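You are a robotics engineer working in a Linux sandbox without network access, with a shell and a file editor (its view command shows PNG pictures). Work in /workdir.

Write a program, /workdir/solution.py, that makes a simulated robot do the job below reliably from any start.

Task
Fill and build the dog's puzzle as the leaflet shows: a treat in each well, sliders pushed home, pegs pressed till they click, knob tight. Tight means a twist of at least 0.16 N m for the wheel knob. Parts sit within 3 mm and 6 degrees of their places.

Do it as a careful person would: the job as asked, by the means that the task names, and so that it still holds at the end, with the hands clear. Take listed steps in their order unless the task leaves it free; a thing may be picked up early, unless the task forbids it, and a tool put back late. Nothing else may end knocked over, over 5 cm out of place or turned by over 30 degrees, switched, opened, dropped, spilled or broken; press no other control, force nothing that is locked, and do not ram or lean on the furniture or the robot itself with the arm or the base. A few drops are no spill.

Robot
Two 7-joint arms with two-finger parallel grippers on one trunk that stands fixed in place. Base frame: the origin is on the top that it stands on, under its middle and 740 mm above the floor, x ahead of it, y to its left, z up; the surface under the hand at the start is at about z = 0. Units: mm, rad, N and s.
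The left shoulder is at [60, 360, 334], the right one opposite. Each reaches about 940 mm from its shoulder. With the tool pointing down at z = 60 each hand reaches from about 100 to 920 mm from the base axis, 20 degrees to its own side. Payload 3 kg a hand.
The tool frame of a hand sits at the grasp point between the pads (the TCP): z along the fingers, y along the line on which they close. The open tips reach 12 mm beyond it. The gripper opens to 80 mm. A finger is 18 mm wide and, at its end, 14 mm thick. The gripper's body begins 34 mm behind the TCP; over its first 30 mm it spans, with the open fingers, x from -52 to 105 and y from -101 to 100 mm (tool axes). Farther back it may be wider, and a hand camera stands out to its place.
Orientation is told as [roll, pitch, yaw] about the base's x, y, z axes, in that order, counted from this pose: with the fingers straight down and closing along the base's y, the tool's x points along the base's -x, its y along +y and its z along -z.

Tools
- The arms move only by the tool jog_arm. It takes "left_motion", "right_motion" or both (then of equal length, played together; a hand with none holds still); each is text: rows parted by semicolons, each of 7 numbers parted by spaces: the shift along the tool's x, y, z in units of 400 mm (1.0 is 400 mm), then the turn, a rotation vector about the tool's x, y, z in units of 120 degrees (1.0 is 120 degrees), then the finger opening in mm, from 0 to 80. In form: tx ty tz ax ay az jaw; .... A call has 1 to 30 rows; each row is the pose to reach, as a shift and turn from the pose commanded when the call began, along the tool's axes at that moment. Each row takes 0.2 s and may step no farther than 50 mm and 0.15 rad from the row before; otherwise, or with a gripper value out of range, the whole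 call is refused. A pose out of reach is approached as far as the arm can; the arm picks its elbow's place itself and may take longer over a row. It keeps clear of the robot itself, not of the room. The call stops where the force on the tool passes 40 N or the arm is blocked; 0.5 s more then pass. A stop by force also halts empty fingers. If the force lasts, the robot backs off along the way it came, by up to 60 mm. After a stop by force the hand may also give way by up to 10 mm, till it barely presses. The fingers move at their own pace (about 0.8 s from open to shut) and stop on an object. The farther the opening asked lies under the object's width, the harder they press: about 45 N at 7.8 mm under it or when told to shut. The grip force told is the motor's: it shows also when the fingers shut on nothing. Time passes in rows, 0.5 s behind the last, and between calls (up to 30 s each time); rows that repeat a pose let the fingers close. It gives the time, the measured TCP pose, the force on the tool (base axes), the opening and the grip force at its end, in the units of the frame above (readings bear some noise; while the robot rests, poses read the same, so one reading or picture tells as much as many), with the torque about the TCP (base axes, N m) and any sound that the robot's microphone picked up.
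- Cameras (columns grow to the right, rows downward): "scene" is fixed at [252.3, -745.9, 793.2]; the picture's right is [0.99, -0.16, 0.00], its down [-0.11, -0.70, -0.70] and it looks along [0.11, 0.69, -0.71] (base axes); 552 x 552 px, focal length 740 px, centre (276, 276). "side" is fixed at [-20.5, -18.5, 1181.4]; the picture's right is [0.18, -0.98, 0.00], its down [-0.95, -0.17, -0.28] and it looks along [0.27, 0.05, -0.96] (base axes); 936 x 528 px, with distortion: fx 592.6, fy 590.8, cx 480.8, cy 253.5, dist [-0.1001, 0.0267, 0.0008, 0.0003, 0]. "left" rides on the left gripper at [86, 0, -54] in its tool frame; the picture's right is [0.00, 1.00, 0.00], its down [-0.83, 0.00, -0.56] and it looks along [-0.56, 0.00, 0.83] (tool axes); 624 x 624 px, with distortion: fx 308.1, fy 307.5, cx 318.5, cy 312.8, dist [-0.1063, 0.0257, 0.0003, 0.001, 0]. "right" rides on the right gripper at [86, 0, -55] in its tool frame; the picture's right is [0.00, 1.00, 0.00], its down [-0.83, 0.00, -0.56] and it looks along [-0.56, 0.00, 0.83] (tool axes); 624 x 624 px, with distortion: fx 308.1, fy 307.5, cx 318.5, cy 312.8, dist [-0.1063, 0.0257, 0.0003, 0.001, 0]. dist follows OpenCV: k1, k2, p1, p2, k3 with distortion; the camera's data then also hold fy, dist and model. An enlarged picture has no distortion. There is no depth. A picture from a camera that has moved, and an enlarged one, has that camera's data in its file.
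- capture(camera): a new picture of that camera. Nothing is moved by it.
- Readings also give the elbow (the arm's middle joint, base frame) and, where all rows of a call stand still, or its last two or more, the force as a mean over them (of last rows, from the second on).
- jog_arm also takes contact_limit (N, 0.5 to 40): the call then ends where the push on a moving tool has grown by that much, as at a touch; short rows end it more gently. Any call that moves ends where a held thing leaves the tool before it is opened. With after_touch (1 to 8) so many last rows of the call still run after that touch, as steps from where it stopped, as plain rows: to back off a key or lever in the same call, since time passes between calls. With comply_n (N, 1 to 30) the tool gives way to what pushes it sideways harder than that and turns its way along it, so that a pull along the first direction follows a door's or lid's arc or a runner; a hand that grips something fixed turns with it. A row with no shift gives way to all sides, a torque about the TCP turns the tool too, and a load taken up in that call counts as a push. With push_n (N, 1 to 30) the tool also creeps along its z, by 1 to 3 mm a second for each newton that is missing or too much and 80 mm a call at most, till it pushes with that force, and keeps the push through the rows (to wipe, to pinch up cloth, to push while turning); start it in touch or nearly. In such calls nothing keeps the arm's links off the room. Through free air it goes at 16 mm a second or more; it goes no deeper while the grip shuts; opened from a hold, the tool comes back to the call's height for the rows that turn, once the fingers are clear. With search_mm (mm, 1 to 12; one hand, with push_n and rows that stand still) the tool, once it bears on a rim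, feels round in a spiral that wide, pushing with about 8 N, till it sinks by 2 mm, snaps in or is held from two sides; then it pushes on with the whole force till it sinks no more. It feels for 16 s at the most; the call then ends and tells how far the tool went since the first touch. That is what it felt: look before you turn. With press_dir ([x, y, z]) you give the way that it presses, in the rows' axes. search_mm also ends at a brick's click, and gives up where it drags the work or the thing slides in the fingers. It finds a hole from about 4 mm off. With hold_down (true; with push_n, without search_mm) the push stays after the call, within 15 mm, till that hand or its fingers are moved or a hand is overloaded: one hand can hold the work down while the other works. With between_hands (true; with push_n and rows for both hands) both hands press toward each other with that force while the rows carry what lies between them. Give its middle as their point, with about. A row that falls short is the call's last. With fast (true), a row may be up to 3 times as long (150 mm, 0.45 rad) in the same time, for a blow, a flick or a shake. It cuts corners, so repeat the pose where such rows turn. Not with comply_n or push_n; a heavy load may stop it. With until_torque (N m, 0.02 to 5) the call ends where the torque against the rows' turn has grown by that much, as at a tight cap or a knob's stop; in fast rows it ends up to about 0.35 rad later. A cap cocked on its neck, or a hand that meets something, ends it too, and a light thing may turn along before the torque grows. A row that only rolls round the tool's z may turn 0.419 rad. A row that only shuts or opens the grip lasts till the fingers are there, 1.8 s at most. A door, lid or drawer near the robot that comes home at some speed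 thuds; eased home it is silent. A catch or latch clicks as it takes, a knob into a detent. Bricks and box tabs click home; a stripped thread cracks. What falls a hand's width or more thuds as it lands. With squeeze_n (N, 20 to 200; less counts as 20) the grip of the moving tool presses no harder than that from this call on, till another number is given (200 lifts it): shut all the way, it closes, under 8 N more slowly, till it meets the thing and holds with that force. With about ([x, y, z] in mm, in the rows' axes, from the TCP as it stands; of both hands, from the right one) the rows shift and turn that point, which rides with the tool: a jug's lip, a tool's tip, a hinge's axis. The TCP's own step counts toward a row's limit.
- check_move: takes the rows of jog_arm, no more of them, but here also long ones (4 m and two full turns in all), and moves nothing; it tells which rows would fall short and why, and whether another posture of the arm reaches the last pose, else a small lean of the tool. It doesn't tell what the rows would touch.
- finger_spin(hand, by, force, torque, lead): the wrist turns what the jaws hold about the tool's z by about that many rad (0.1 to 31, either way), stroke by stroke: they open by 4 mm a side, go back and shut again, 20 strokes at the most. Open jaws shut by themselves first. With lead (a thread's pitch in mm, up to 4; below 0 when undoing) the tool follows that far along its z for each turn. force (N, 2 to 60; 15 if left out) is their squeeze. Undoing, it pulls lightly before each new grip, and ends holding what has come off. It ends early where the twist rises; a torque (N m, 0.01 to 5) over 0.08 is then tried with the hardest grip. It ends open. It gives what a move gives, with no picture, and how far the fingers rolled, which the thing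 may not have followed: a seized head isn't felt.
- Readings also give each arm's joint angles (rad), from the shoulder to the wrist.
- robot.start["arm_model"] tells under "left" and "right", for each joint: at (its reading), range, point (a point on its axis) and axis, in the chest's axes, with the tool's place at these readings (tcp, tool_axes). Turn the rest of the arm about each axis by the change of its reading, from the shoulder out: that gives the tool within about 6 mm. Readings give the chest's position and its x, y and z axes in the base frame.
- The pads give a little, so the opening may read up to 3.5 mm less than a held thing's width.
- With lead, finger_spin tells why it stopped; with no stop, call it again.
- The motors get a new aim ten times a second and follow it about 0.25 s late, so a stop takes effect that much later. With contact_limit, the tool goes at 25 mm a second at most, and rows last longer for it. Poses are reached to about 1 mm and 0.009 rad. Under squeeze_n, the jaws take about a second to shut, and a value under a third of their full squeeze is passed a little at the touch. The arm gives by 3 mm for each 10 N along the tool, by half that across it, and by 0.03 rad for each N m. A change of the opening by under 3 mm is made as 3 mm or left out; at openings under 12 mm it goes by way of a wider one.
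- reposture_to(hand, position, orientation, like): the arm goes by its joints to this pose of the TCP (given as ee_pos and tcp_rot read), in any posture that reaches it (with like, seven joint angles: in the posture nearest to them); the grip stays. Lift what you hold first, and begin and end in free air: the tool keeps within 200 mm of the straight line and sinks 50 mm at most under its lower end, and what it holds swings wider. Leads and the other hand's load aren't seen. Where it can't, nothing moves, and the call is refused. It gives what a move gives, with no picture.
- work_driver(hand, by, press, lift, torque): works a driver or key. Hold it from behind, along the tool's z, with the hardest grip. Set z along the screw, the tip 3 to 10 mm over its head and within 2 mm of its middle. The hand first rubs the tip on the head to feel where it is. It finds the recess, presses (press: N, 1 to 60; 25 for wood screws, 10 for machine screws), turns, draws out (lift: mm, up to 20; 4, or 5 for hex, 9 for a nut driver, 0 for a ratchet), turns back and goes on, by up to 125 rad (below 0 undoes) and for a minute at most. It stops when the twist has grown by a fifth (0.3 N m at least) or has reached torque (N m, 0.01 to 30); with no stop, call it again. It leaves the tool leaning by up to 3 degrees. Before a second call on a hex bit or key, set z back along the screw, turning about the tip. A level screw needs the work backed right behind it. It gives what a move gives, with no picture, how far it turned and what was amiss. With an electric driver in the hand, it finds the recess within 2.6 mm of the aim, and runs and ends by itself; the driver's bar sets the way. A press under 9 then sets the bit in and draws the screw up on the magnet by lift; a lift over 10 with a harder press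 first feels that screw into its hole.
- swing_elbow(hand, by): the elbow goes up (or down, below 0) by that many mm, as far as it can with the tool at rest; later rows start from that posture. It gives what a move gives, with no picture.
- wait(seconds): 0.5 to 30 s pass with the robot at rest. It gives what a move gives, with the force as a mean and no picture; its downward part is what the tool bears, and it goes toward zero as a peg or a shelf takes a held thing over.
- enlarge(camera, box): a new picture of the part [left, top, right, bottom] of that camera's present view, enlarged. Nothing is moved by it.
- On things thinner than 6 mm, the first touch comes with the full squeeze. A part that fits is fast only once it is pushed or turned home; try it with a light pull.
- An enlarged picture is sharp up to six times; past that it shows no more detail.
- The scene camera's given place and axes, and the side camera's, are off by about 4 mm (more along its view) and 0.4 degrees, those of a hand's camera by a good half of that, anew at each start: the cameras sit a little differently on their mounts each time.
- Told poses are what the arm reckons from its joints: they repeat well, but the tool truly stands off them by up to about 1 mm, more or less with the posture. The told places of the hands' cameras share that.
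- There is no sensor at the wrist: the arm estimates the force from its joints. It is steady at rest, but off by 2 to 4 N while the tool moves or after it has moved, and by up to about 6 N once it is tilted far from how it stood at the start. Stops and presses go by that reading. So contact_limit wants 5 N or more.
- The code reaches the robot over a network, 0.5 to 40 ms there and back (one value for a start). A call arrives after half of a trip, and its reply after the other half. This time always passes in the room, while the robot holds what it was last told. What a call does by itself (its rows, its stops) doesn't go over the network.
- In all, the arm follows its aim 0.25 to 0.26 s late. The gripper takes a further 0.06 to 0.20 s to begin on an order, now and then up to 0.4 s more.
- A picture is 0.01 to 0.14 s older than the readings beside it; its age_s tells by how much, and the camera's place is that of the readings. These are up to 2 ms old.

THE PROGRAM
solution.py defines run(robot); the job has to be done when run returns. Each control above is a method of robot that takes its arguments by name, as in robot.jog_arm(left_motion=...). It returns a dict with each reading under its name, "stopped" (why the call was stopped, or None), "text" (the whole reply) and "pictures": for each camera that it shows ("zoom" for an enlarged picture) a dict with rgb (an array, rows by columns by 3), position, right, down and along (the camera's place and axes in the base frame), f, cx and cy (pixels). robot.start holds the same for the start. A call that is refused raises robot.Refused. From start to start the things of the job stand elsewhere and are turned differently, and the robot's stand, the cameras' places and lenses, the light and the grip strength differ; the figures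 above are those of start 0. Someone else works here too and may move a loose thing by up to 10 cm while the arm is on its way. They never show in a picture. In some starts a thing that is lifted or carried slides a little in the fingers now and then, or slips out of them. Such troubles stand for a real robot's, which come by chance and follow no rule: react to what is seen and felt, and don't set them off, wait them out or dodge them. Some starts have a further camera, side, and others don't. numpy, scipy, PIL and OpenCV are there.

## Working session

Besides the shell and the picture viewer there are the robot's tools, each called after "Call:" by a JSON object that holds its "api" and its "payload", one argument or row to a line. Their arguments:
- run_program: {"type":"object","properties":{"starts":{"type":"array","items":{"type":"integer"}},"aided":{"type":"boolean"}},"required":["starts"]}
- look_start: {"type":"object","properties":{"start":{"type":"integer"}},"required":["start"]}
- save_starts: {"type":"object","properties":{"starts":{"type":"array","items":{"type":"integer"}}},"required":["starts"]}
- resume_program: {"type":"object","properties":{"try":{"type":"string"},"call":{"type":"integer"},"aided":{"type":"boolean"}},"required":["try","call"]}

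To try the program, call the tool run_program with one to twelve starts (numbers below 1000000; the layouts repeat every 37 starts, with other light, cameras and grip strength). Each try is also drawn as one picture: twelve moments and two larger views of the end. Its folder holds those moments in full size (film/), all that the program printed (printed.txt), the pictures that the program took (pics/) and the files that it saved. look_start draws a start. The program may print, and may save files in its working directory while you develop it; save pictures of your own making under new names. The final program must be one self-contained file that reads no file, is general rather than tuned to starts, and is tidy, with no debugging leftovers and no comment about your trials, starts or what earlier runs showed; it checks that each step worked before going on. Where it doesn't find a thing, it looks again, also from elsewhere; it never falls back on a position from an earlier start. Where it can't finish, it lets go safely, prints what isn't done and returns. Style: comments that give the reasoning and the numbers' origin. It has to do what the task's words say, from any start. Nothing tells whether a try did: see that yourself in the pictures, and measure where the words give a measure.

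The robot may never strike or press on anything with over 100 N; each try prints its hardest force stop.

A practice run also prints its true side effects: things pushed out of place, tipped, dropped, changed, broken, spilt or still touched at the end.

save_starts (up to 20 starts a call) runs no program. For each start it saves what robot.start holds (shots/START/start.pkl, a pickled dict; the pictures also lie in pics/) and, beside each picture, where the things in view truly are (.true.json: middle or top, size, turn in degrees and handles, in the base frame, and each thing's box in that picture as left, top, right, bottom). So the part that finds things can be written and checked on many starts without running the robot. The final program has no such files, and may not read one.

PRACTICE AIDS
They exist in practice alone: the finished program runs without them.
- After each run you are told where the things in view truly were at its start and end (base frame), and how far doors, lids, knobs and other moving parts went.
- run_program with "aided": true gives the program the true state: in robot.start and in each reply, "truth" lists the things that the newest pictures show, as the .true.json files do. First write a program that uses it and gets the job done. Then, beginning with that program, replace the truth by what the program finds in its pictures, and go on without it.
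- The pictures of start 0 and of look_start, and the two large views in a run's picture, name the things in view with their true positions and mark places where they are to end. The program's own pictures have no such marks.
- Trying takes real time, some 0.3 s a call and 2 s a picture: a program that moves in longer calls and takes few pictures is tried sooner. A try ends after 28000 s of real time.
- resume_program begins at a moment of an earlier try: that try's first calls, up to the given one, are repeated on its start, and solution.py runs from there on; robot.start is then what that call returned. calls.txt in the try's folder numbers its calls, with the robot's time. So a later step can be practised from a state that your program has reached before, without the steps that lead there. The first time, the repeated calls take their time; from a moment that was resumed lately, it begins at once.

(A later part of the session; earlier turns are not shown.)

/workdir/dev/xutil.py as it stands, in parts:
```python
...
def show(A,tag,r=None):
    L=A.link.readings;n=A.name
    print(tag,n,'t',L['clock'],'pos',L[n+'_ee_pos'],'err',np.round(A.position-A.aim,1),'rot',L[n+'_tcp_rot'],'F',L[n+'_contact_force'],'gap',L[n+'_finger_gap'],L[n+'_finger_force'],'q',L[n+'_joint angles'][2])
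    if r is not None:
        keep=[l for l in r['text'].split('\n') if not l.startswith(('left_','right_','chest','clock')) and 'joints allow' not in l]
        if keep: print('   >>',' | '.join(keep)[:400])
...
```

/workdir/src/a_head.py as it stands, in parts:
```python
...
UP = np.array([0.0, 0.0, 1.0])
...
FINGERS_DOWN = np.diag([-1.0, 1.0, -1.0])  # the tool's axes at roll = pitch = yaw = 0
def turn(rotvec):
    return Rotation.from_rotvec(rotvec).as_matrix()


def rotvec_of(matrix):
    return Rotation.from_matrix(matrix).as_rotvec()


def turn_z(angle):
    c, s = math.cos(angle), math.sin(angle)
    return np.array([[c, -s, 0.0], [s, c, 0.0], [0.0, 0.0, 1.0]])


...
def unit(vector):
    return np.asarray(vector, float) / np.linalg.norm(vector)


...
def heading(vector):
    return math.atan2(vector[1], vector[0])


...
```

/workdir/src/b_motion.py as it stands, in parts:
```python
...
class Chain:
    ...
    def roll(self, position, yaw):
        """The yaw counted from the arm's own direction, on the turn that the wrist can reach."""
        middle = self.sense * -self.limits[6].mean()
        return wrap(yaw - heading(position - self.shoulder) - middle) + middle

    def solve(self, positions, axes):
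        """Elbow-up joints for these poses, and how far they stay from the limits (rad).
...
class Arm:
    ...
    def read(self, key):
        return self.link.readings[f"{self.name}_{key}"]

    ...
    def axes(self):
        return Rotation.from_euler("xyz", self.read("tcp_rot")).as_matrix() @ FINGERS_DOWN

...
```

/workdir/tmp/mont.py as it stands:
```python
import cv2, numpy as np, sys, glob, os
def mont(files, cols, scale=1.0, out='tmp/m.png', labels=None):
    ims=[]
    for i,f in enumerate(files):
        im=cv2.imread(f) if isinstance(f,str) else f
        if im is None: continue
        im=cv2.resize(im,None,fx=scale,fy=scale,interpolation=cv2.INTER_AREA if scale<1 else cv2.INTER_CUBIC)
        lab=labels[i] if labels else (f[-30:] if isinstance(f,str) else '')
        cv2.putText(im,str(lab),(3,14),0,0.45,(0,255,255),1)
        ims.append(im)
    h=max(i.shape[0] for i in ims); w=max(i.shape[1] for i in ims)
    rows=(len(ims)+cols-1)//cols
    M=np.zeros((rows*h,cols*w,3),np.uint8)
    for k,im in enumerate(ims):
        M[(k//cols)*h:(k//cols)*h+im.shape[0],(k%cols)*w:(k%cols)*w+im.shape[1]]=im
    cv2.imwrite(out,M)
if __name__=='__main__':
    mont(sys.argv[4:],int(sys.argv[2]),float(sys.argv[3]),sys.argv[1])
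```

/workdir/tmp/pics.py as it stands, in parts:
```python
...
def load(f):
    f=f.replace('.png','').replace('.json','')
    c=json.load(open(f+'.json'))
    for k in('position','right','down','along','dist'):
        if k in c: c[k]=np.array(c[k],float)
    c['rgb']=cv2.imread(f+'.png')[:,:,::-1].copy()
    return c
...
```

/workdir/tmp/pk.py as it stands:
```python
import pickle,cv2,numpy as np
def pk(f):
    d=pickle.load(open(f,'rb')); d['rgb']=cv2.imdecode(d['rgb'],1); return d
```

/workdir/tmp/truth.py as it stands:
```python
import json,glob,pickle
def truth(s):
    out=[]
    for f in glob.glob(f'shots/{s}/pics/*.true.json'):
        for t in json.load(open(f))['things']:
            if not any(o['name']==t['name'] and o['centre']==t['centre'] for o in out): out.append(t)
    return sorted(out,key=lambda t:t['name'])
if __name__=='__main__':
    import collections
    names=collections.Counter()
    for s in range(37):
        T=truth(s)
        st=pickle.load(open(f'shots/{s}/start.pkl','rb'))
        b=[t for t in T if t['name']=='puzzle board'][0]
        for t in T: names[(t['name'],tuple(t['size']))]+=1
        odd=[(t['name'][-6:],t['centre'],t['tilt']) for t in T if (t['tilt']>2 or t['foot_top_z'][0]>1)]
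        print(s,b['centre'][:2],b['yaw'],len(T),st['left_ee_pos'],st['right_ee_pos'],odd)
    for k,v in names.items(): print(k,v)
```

View /workdir/tmp/m1.png

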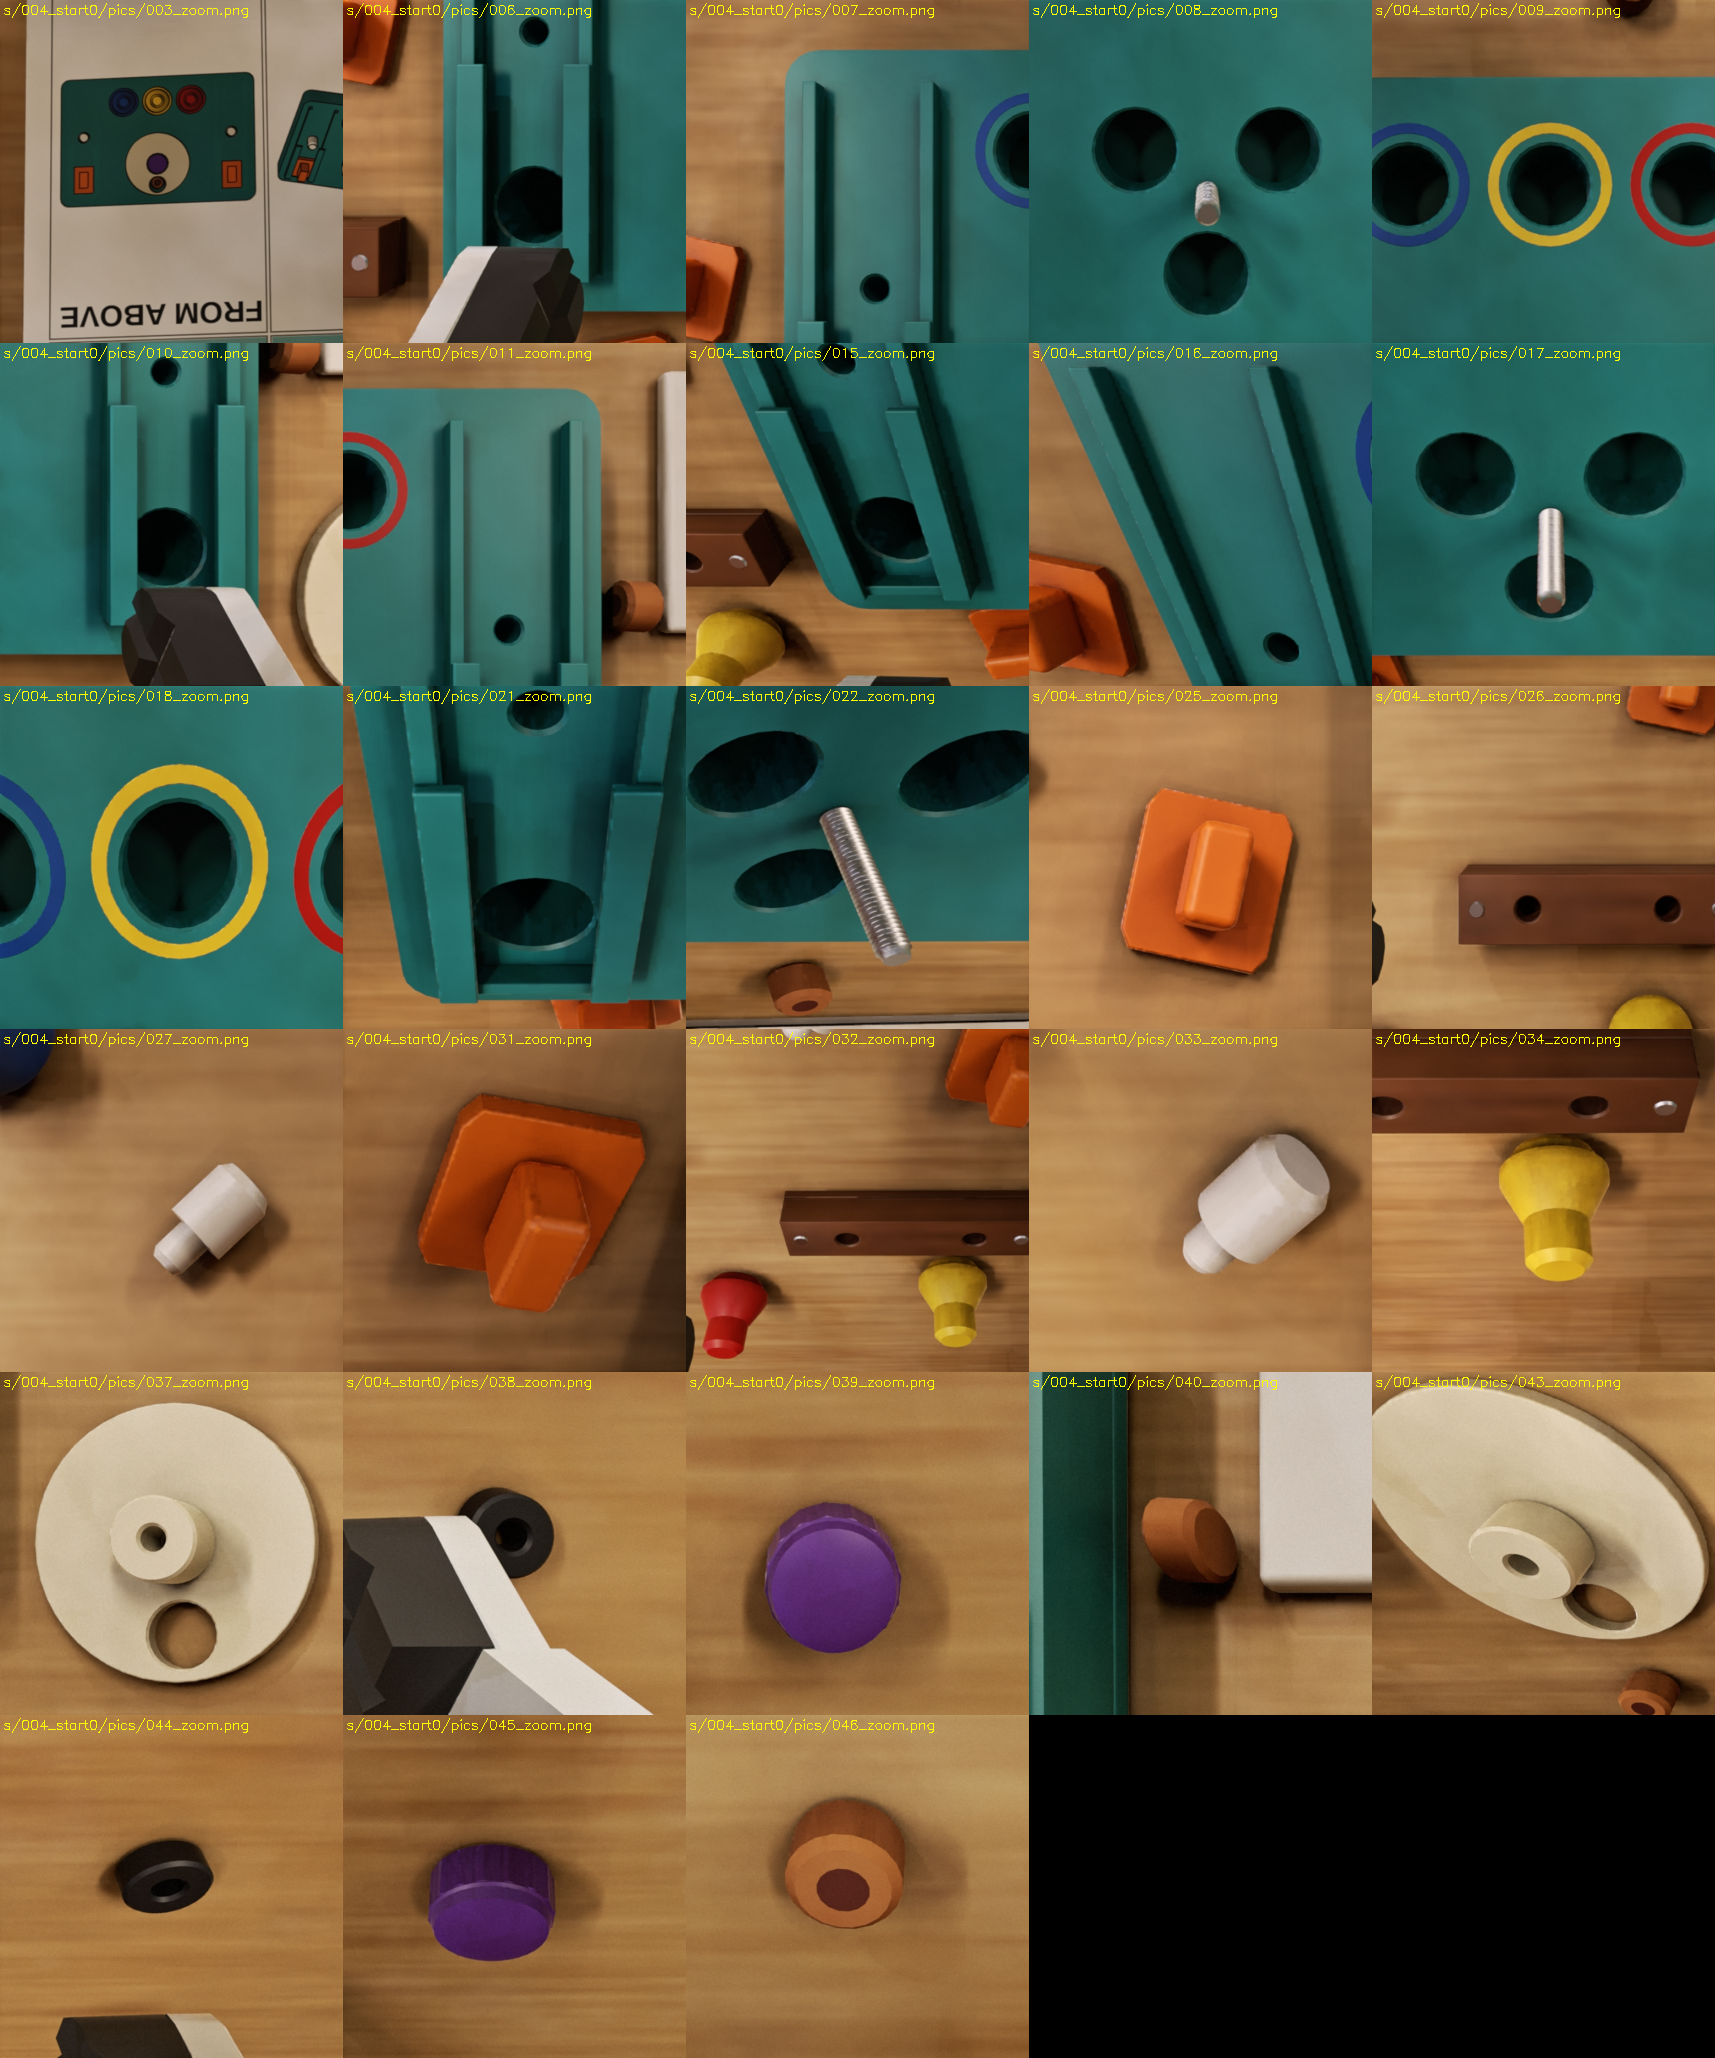

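```bash
cd /workdir; cat > src/c_shapes.py <<'E'
# ---------------------------------------------------------------------------------------------
# Shapes. The sizes are measured in enlarged pictures, against the table top at z = 0.
# ---------------------------------------------------------------------------------------------

ANGLES = np.arange(96) * 2 * math.pi / 96
RADIAL = np.stack([np.cos(ANGLES), np.sin(ANGLES), 0 * ANGLES], 1)


def oblong(half_x, half_y, corner):
    """A rectangle with rounded corners, as its radius at each of the ANGLES."""
    low, high = np.zeros(len(ANGLES)), np.full(len(ANGLES), half_x + half_y)
    for _ in range(20):
        radius = (low + high) / 2
        over = np.abs(radius[:, None] * RADIAL[:, :2]) - [half_x - corner, half_y - corner]
        outside = np.linalg.norm(np.maximum(over, 0), axis=1) > corner
        low, high = np.where(outside, low, radius), np.where(outside, radius, high)
    return low


def circle(x, y, z, radius):
    """An edge on a level face, as points and tangents."""
    radial = RADIAL[::3]
    return np.array([x, y, z]) + radius * radial, np.cross(UP, radial)


def segment(start, end):
    start, end = np.array(start, float), np.array(end, float)
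    shares = np.linspace(0.05, 0.95, max(3, int(np.linalg.norm(end - start) / 6)))[:, None]
    return start + shares * (end - start), np.tile(unit(end - start), (len(shares), 1))


class Shape:
    """A solid stacked from level outlines (radius, height), with marks on its upper faces.

    Its own frame has z along its axis and the origin at half its height.
    """

    def __init__(self, outlines, marks=()):
        self.radii = np.array([np.broadcast_to(radius, ANGLES.shape) for radius, _ in outlines])
        heights = np.array([height for _, height in outlines], float)
        self.height, self.radius = heights[-1], self.radii.max()
        self.levels = heights - self.height / 2
        self.rings = self.radii[:, :, None] * RADIAL + self.levels[:, None, None] * UP
        self.hull = self.rings[:, ::4].reshape(-1, 3)
        around = np.roll(self.rings, -1, 1) - self.rings
        around /= np.linalg.norm(around, axis=2, keepdims=True)
        upward = self.rings[1:] - self.rings[:-1]
        faces = np.cross(around[:-1] + around[1:], upward)
        faces /= np.linalg.norm(faces, axis=2, keepdims=True)
        lids = np.tile(UP, (1, len(ANGLES), 1))
        stack = np.concatenate([-lids, faces, lids])
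        middles = (self.rings + np.roll(self.rings, -1, 1)) / 2
        # Each edge point: place, tangent, the normals of the faces that meet there, and
        # whether it shows from any side (a crease or a mark) or only as part of the outline.
        edges = [(middles[k, ::2], around[k, ::2], stack[k, ::2], stack[k + 1, ::2], True)
                 for k in range(len(outlines))]
        for k, face in enumerate(faces):
            count = int((self.levels[k + 1] - self.levels[k]) / 1.5)
            for share in (np.arange(count) + 0.5) / max(count, 1):
                edges.append((self.rings[k] + share * upward[k], upward[k], face,
                              np.roll(face, 1, 0), False))
        for points, tangents in marks:
            top = np.tile(UP, (len(points), 1))
            edges.append((points - self.height / 2 * UP, tangents, top, top, True))
        self.points, self.tangents, self.left, self.right = (
            np.concatenate([edge[k] for edge in edges]) for k in range(4))
        self.tangents /= np.linalg.norm(self.tangents, axis=1, keepdims=True)
        self.sharp = np.concatenate([np.full(len(edge[0]), edge[4]) for edge in edges])

    def contains(self, points):
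        """Whether the points lie at least 0.4 mm deep in the solid."""
        z = points[..., 2]
        row = np.interp(z + 0.4, self.levels + 1e-6 * np.arange(len(self.levels)),
                        np.arange(len(self.levels)))
        column = np.arctan2(points[..., 1], points[..., 0]) % (2 * math.pi) / ANGLES[1]
        radius = ndimage.map_coordinates(self.radii, [row, column], order=1, mode="nearest")
        return (np.abs(z) < self.height / 2 - 0.4) & (
            np.hypot(points[..., 0], points[..., 1]) < radius - 0.4)

    def edges(self, eye):
        """The edge points that an eye (own frame) sees, their tangents, and which are outline."""
        sight = eye - self.points
        left, right = (np.einsum("ij,ij->i", face, sight) > 0 for face in (self.left, self.right))
        chosen = np.flatnonzero((left != right) | (self.sharp & left))
        sight = sight[chosen] / np.linalg.norm(sight[chosen], axis=1, keepdims=True)
        steps = np.linspace(1.5, 1.3 * self.height, 10)[:, None, None]
        chosen = chosen[~self.contains(self.points[chosen] + steps * sight).any(0)]
        return self.points[chosen], self.tangents[chosen], (left != right)[chosen]


BOARD_TOP = 31.0
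WELL_FLOOR = 8.5
POST = (0.0, 39.0)
POST_TOP = 75.0
CONE_WELLS = {"red": (-54.0, -64.0), "yellow": (0.0, -64.0), "blue": (54.0, -64.0)}
WHEEL_WELLS = [(0.0, 70.0), (-26.8, 23.5), (26.8, 23.5)]
CHANNELS = (-118.0, 118.0)  # x of the sliders' channels, which run along the board's y
SLIDER_HOME, PEG_HOLE = 62.0, -8.0  # y in a channel
WELLS = WHEEL_WELLS + [(x, SLIDER_HOME) for x in CHANNELS] + list(CONE_WELLS.values())
WINDOW = 31.0  # from the wheel's middle to its window's, along the wheel's y


def board_marks():
    marks = [circle(x, y, BOARD_TOP - 0.5, 15.5) for x, y in WELLS]
    for x, y in CONE_WELLS.values():
        marks += [circle(x, y, BOARD_TOP, radius) for radius in (19.5, 23.5)]
    for x in CHANNELS:
        marks.append(circle(x, PEG_HOLE, BOARD_TOP - 0.5, 5.5))
        for side in (-1, 1):
            marks += [segment((x + side * off, -91, 37.5), (x + side * off, 4, 37.5))
                      for off in (20.7, 25.7)]
            marks += [segment((x + side * off, 5, 41), (x + side * off, 88, 41))
                      for off in (15.6, 25.7)]
    return marks


BOARD = Shape([(oblong(155, 105, 14), 0), (oblong(155, 105, 14), BOARD_TOP - 1),
               (oblong(154, 104, 13), BOARD_TOP)], board_marks())
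TREAT = Shape([(10, 0), (11, 1), (11, 13), (9, 15)], [circle(0, 0, 15, 5)])
WHEEL = Shape([(50, 0), (50, 5), (15, 5), (15, 21), (14, 22)],
              [circle(0, 0, 22, 4.6), circle(0, WINDOW, 5, 12.5)])
COLLAR = Shape([(11, 0), (12, 1), (12, 8), (11, 9)], [circle(0, 0, 9, 5)])
KNOB = Shape([(16, 0), (17, 1), (17, 17), (15, 19)])
SLIDER = Shape([(oblong(20, 22, 5), 0), (oblong(20, 22, 5), 6), (oblong(7.5, 13, 2), 6),
                (oblong(7.5, 13, 2), 25.5), (oblong(6, 11.5, 1), 27)])
PEG = Shape([(3.7, 0), (5, 2.5), (5, 12), (9, 12), (9, 29.5), (7, 32)])
CONE = Shape([(12, 0), (14, 6.5), (19, 6.5), (19, 9), (10, 25), (10, 36), (11.5, 38), (9, 41)])


E
cat > src/d_view.py <<'E'
# ---------------------------------------------------------------------------------------------
# Pictures, and fitting a shape's edges to them
# ---------------------------------------------------------------------------------------------

def box(xs, ys, zs):
    return np.array([[x, y, z] for x in xs for y in ys for z in zs], float)


def finger_blocks(gap):
    """Corner points of the fingers' parts in the tool frame, for an opening."""
    blocks = []
    for side in (-1, 1):
        for block in (box((-9, 9), (0, 14), (-9, 12)),
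                      np.vstack([box((-9, 9), (5, 16), (-9,)), box((-11, 11), (5, 28), (-36,))])):
            blocks.append((block + [0, gap / 2, 0]) * [1, side, 1])
    return blocks


@dataclass
class Pose:
    """Where a shape's own frame lies."""
    middle: np.ndarray
    axes: np.ndarray

    def to_base(self, points):
        return self.middle + np.asarray(points, float) @ self.axes.T

    def to_own(self, points):
        return (points - self.middle) @ self.axes

    def moved(self, twist):
        return Pose(self.middle + twist[:3], turn(twist[3:]) @ self.axes)

    def seen_from(self, other):
        return Pose(other.to_own(self.middle), other.axes.T @ self.axes)

    def carried_by(self, other):
        return Pose(other.to_base(self.middle), other.axes @ self.axes)

    @property
    def tilt(self):
        return math.acos(np.clip(self.axes[2, 2], -1, 1))

    @property
    def yaw(self):
        return heading(self.axes[:, 0])


class View:
    """A hand camera's picture, with the hand's pose and the correction of the camera's mount."""

    def __init__(self, picture, tool, gap, mount):
        self.rgb, self.tool, self.gap = picture["rgb"], tool, gap
        self.focal = np.array([picture["f"], picture.get("fy") or picture["f"]], float)
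        self.centre = np.array([picture["cx"], picture["cy"]], float)
        self.dist = np.zeros(5) if picture.get("dist") is None else np.array(picture["dist"])
        told = np.array([picture[key] for key in ("right", "down", "along")], float).T
        self.told = Pose(np.array(picture["position"], float), told)
        self.seat(mount)
        # Logarithms make an edge count alike in light and shade; the 12 damps the grain in the
        # dark. Red against green counts double, as it parts the treats from the wood.
        red, green, blue = np.log(self.rgb.astype(np.float32) + 12).transpose(2, 0, 1)
        tones = np.dstack([(red + 2 * green + blue) / 4, 2 * (red - green), blue - green])
        self.tones = cv2.GaussianBlur(tones, (0, 0), 0.8)
        self.free = self.beside_the_hand()

    def seat(self, mount):
        """Applies a correction (shift and turn, in tool axes) to the told camera pose."""
        self.camera = self.told.moved((mount.reshape(2, 3) @ self.tool.axes.T).ravel())

    def project(self, points):
        own = self.camera.to_own(np.asarray(points, float))
        x, y = np.moveaxis(own[..., :2] / np.maximum(own[..., 2:], 1), -1, 0)
        k1, k2, p1, p2, k3 = self.dist
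        r2 = np.minimum(x * x + y * y, 3.0)  # the lens model holds up to the picture's corners
        gain = 1 + r2 * (k1 + r2 * (k2 + r2 * k3))
        bent = np.stack([x * gain + 2 * p1 * x * y + p2 * (r2 + 2 * x * x),
                         y * gain + p1 * (r2 + 2 * y * y) + 2 * p2 * x * y], -1)
        return self.centre + self.focal * bent

    def on_level(self, pixels, height):
        """Where the rays of these pixels meet a height."""
        bent = ((np.reshape(pixels, (-1, 1, 2)) - self.centre) / self.focal).astype(float)
        flat = cv2.undistortPoints(bent, np.eye(3), self.dist)[:, 0]
        rays = np.hstack([flat, np.ones((len(flat), 1))]) @ self.camera.axes.T
        return self.camera.middle + rays * (
            (height - self.camera.middle[2]) / np.minimum(rays[:, 2:], -1e-3))

    def scale(self, point):
        """Pixels for a millimetre at this point."""
        return self.focal[0] / max(self.camera.to_own(point)[2], 30)

    def cover(self, mask, points, value=1):
        """Paints the outline of a convex body into a mask."""
        pixels = np.clip(self.project(points), -5000, 5000).astype(np.float32)
        cv2.fillConvexPoly(mask, np.round(cv2.convexHull(pixels) * 8).astype(np.int32), value,
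                           shift=3)

    def beside_the_hand(self):
        mask = np.ones(self.rgb.shape[:2], np.uint8)
        for block in finger_blocks(self.gap) + [box((-25, 25), (-70, 70), (-50, -33))]:
            self.cover(mask, self.tool.to_base(block), 0)
        size = 2 * round(1.5 * self.scale(self.tool.middle)) + 1
        return cv2.erode(mask, np.ones((size, size), np.uint8), borderValue=1)

    def sample(self, image, pixels):
        """Image values at pixels (any array that ends in 2); 0 outside the picture."""
        grid = np.ascontiguousarray(pixels, np.float32).reshape(-1, pixels.shape[-2], 2)
        values = cv2.remap(image, grid, None, cv2.INTER_LINEAR)
        return values.reshape(pixels.shape[:-1] + image.shape[2:])

    def shows(self, points):
        return self.sample(self.free, self.project(np.atleast_2d(points))) > 0


class Probes:
    """Lines across a shape's predicted edges in one view, with the edge strength along them."""

    COUNT = 41

    def __init__(self, view, shape, pose, reach, covers=()):
        own, tangents, outline = shape.edges(pose.to_own(view.camera.middle))
        points = pose.to_base(own)
        pixels = view.project(points)
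        along = view.project(points + 0.1 * tangents @ pose.axes.T) - pixels
        along /= np.linalg.norm(along, axis=1, keepdims=True) + 1e-9
        free = view.free.copy()
        free[:4], free[-4:], free[:, :4], free[:, -4:] = 0, 0, 0, 0
        for body in covers:
            view.cover(free, body, 0)
        seen = view.sample(free, pixels) > 0
        self.view, self.share_seen = view, seen.mean()
        self.own, self.points, self.pixels = own[seen], points[seen], pixels[seen]
        self.outline = outline[seen]
        self.normals = along[seen, ::-1] * [-1, 1]
        self.step = max(0.4, 2 * reach * view.scale(pose.middle) / (self.COUNT - 1))
        self.strength = np.zeros((0, self.COUNT))
        if seen.any():
            self.strength = self.measure(along[seen], free)

    def measure(self, along, free):
        offsets = (np.arange(self.COUNT) - self.COUNT // 2) * self.step
        lines = self.pixels[:, None] + offsets[:, None] * self.normals[:, None]
        tones = sum(self.view.sample(self.view.tones, lines + side * along[:, None])
                    for side in (-1.5, 0, 1.5)) / 3
        slope = np.linalg.norm(np.gradient(tones, axis=1), axis=2) / min(self.step, 1.5)
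        slope *= self.view.sample(free, lines) > 0
        # Each clear edge becomes a peak near 1, whatever its contrast; the wood's grain and
        # the picture's noise, with slopes of about 0.01 a pixel, stay low.
        nearby = ndimage.maximum_filter1d(slope, 2 * math.ceil(3 / self.step) + 1, axis=1)
        return (slope / (nearby + 1e-6)) ** 2 * nearby ** 2 / (nearby ** 2 + 0.025 ** 2)

    def rates(self, middle, twists):
        """How many steps each edge point moves along its line for each twist."""
        shifts = twists[:, None, :3] + np.cross(twists[:, None, 3:], self.points - middle)
        moved = self.view.project(self.points + 0.01 * shifts) - self.pixels
        return np.einsum("kij,ij->ik", moved, self.normals) / (0.01 * self.step)

    def nearest_peaks(self, width):
        """Offset (steps) and strength of the edge within this many pixels of the prediction."""
        middle, rows = self.COUNT // 2, np.arange(len(self.strength))
        closeness = np.exp(-0.5 * ((np.arange(self.COUNT) - middle) * self.step / width) ** 2)
        index = np.clip((self.strength * closeness).argmax(1), 1, self.COUNT - 2)
        for _ in range(3):
            before, at, after = (self.strength[rows, index + k] for k in (-1, 0, 1))
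            index = np.clip(index + (after > at) - (before > np.maximum(at, after)), 1,
                            self.COUNT - 2)
        before, at, after = (self.strength[rows, index + k] for k in (-1, 0, 1))
        fraction = np.clip((before - after) / (2 * np.minimum(before - 2 * at + after, -1e-6)),
                           -1, 1)
        return index + fraction - middle, at * closeness[index]


def shifts(*directions):
    return [np.r_[direction, 0, 0, 0] for direction in directions]


def swings(*directions):
    return [np.r_[0, 0, 0, direction] for direction in directions]


def vote(strength, rates, spread, random):
    """The change of pose that most edge points agree on, by narrowing random draws."""
    rows, middle = np.arange(len(strength)), strength.shape[1] // 2
    mean = np.zeros(rates.shape[1])
    for blur in (2.0, 1.4, 1.0, 0.6):
        smooth = ndimage.gaussian_filter1d(strength, blur, axis=1)
        smooth[:, [0, -1]] = smooth.mean()
        draws = random.multivariate_normal(mean, spread, 300, method="cholesky")
        draws[0] = mean
        index = np.clip(np.rint(draws @ rates.T).astype(int) + middle, 0, 2 * middle)
        scores = smooth[rows, index].mean(1) - 0.002 * (draws ** 2).sum(1)
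        best = draws[np.argsort(-scores)[:25]]
        mean = best[:4].mean(0)
        spread = 0.1 * spread + (best - mean).T @ (best - mean) / len(best)
    return mean


def fit(views, shape, pose, twists, reaches=(5.0, 2.0), covers=()):
    """Moves the pose along the twists (each one likely step) till its edges meet the pictures'.

    Gives the pose and a score from 0 to 1: the share of edge points that lie on an edge.
    """
    twists, random = np.array(twists, float), np.random.default_rng(0)
    for reach in (*reaches, None, None):
        probes = [Probes(view, shape, pose, reach or 1.5, covers) for view in views]
        rates = np.vstack([p.rates(pose.middle, twists) for p in probes if len(p.points)]
                          or [np.zeros((0, len(twists)))])
        if len(rates) < 20:
            return pose, 0.0
        if reach:
            spread = np.linalg.inv(rates.T @ rates / len(rates) / 6 ** 2 + np.eye(len(twists)))
            change = vote(np.vstack([p.strength for p in probes]), rates, spread, random)
        else:
            peaks = [p.nearest_peaks(max(1.2, 0.35 * p.view.scale(pose.middle))) for p in probes]
            offsets, weights = (np.concatenate(part) for part in zip(*peaks))
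            weighted = rates.T * weights
            change = np.linalg.solve(weighted @ rates + 4 * np.eye(len(twists)), weighted @ offsets)
        pose = pose.moved(change @ twists)
    return pose, float(weights.mean())


E
cat > tmp/vz.py <<'E'
import sys,pickle,glob,time,json
sys.path.insert(0,'/workdir/tmp')
import os
exec(''.join(open(f).read() for f in sorted(glob.glob('/workdir/src/[a-e]_*.py'))))
from pk import pk
from mont import mont
from truth import truth
def vpk(f,mount=np.zeros(6)):
    d=pk(f); R=Rotation.from_euler('xyz',d['rot']).as_matrix()@FINGERS_DOWN
    v=View(d,Pose(np.array(d['ee'],float),R),d.get('gap',80),mount); v.d=d; return v
def vpng(f,wide=None,gap=80,mount=np.zeros(6)):
    def ld(f):
        c=json.load(open(f[:-4]+'.json')); c['rgb']=cv2.imread(f)[:,:,::-1].copy(); return c
    c=ld(f); w=ld(wide) if wide else c
    A=np.array([w[k] for k in('right','down','along')]).T
    C=np.array([[0,1,0],[-0.8272,0,-0.562],[-0.562,0,0.8272]]).T
    R=Rotation.from_matrix(A@C.T).as_matrix()
    return View(c,Pose(np.array(w['position'])-R@[86,0,-54.5],R),gap,mount)
def overlay(v,items,crop=None,size=620,mask=True):
    im=v.rgb[:,:,::-1].copy()
    if mask:
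        cs,_=cv2.findContours(v.free,cv2.RETR_LIST,cv2.CHAIN_APPROX_NONE); cv2.drawContours(im,cs,-1,(255,128,0),1)
    x0=y0=0; w=im.shape[0]
    if crop:
        uv=np.vstack([v.project(p.to_base(s.hull)) for s,p in items]); c=(uv.max(0)+uv.min(0))/2; w=int(max((uv.max(0)-uv.min(0)).max()*crop,20)); x0,y0=(c-w/2).astype(int)
    k=size/w
    im=cv2.warpAffine(im,np.array([[k,0,-k*x0],[0,k,-k*y0]]),(size,size),flags=cv2.INTER_CUBIC)
    for s,p in items:
        own,t,o=s.edges(p.to_own(v.camera.middle)); uv=(v.project(p.to_base(own))-[x0,y0])*k
        for (a,b),oo in zip(uv,o):
            if abs(a)<5000 and abs(b)<5000: cv2.circle(im,(int(a*16),int(b*16)),14,(0,255,0) if oo else (255,255,0),-1,cv2.LINE_AA,4)
    return im
X,Y,Z=np.eye(3)
E
cat > tmp/t1.py <<'E'
exec(open('tmp/vz.py').read())
ims=[]
for run,s in(('010',7),('011',20)):
    T=[t for t in truth(s) if t['name']=='puzzle board'][0]
    for n in('cL1','cR0','cR2'):
        v=vpk(f'runs/{run}_start{s}/{n}.pkl'); p=Pose(np.array([*T['centre'][:2],BOARD_TOP/2]),turn_z(math.radians(T['yaw'])))
        t=time.time(); q,sc=fit([v],BOARD,p,shifts(4*X,4*Y,3*Z)+swings(.02*Z,.01*X,.01*Y),(8,3)); print(s,n,np.round(q.middle-p.middle,1),np.round(np.degrees(rotvec_of(q.axes@p.axes.T)),2),round(sc,2),round(time.time()-t,2))
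        ims.append(overlay(v,[(BOARD,q)],size=900))
mont(ims[:2]+ims[3:5],2,1,'tmp/m1.png')
E
python3 tmp/t1.py
```

```text
7 cL1 [-1.1 -0.3  1.7] [0.12 0.34 0.47] 0.83 0.05
7 cR0 [-1.4 -3.   0.9] [0.15 0.01 0.2 ] 0.71 0.05
7 cR2 [2.9 0.8 1. ] [-0.14  0.34  0.18] 0.72 0.07
20 cL1 [ 1.4 -0.3  0.2] [ 0.14  0.05 -0.21] 0.81 0.06
20 cR0 [-0.1  1.3 -2. ] [0.35 0.49 0.03] 0.72 0.05
20 cR2 [-1.4 -0.2 -1.7] [-0.38  0.   -0.03] 0.7 0.04
```

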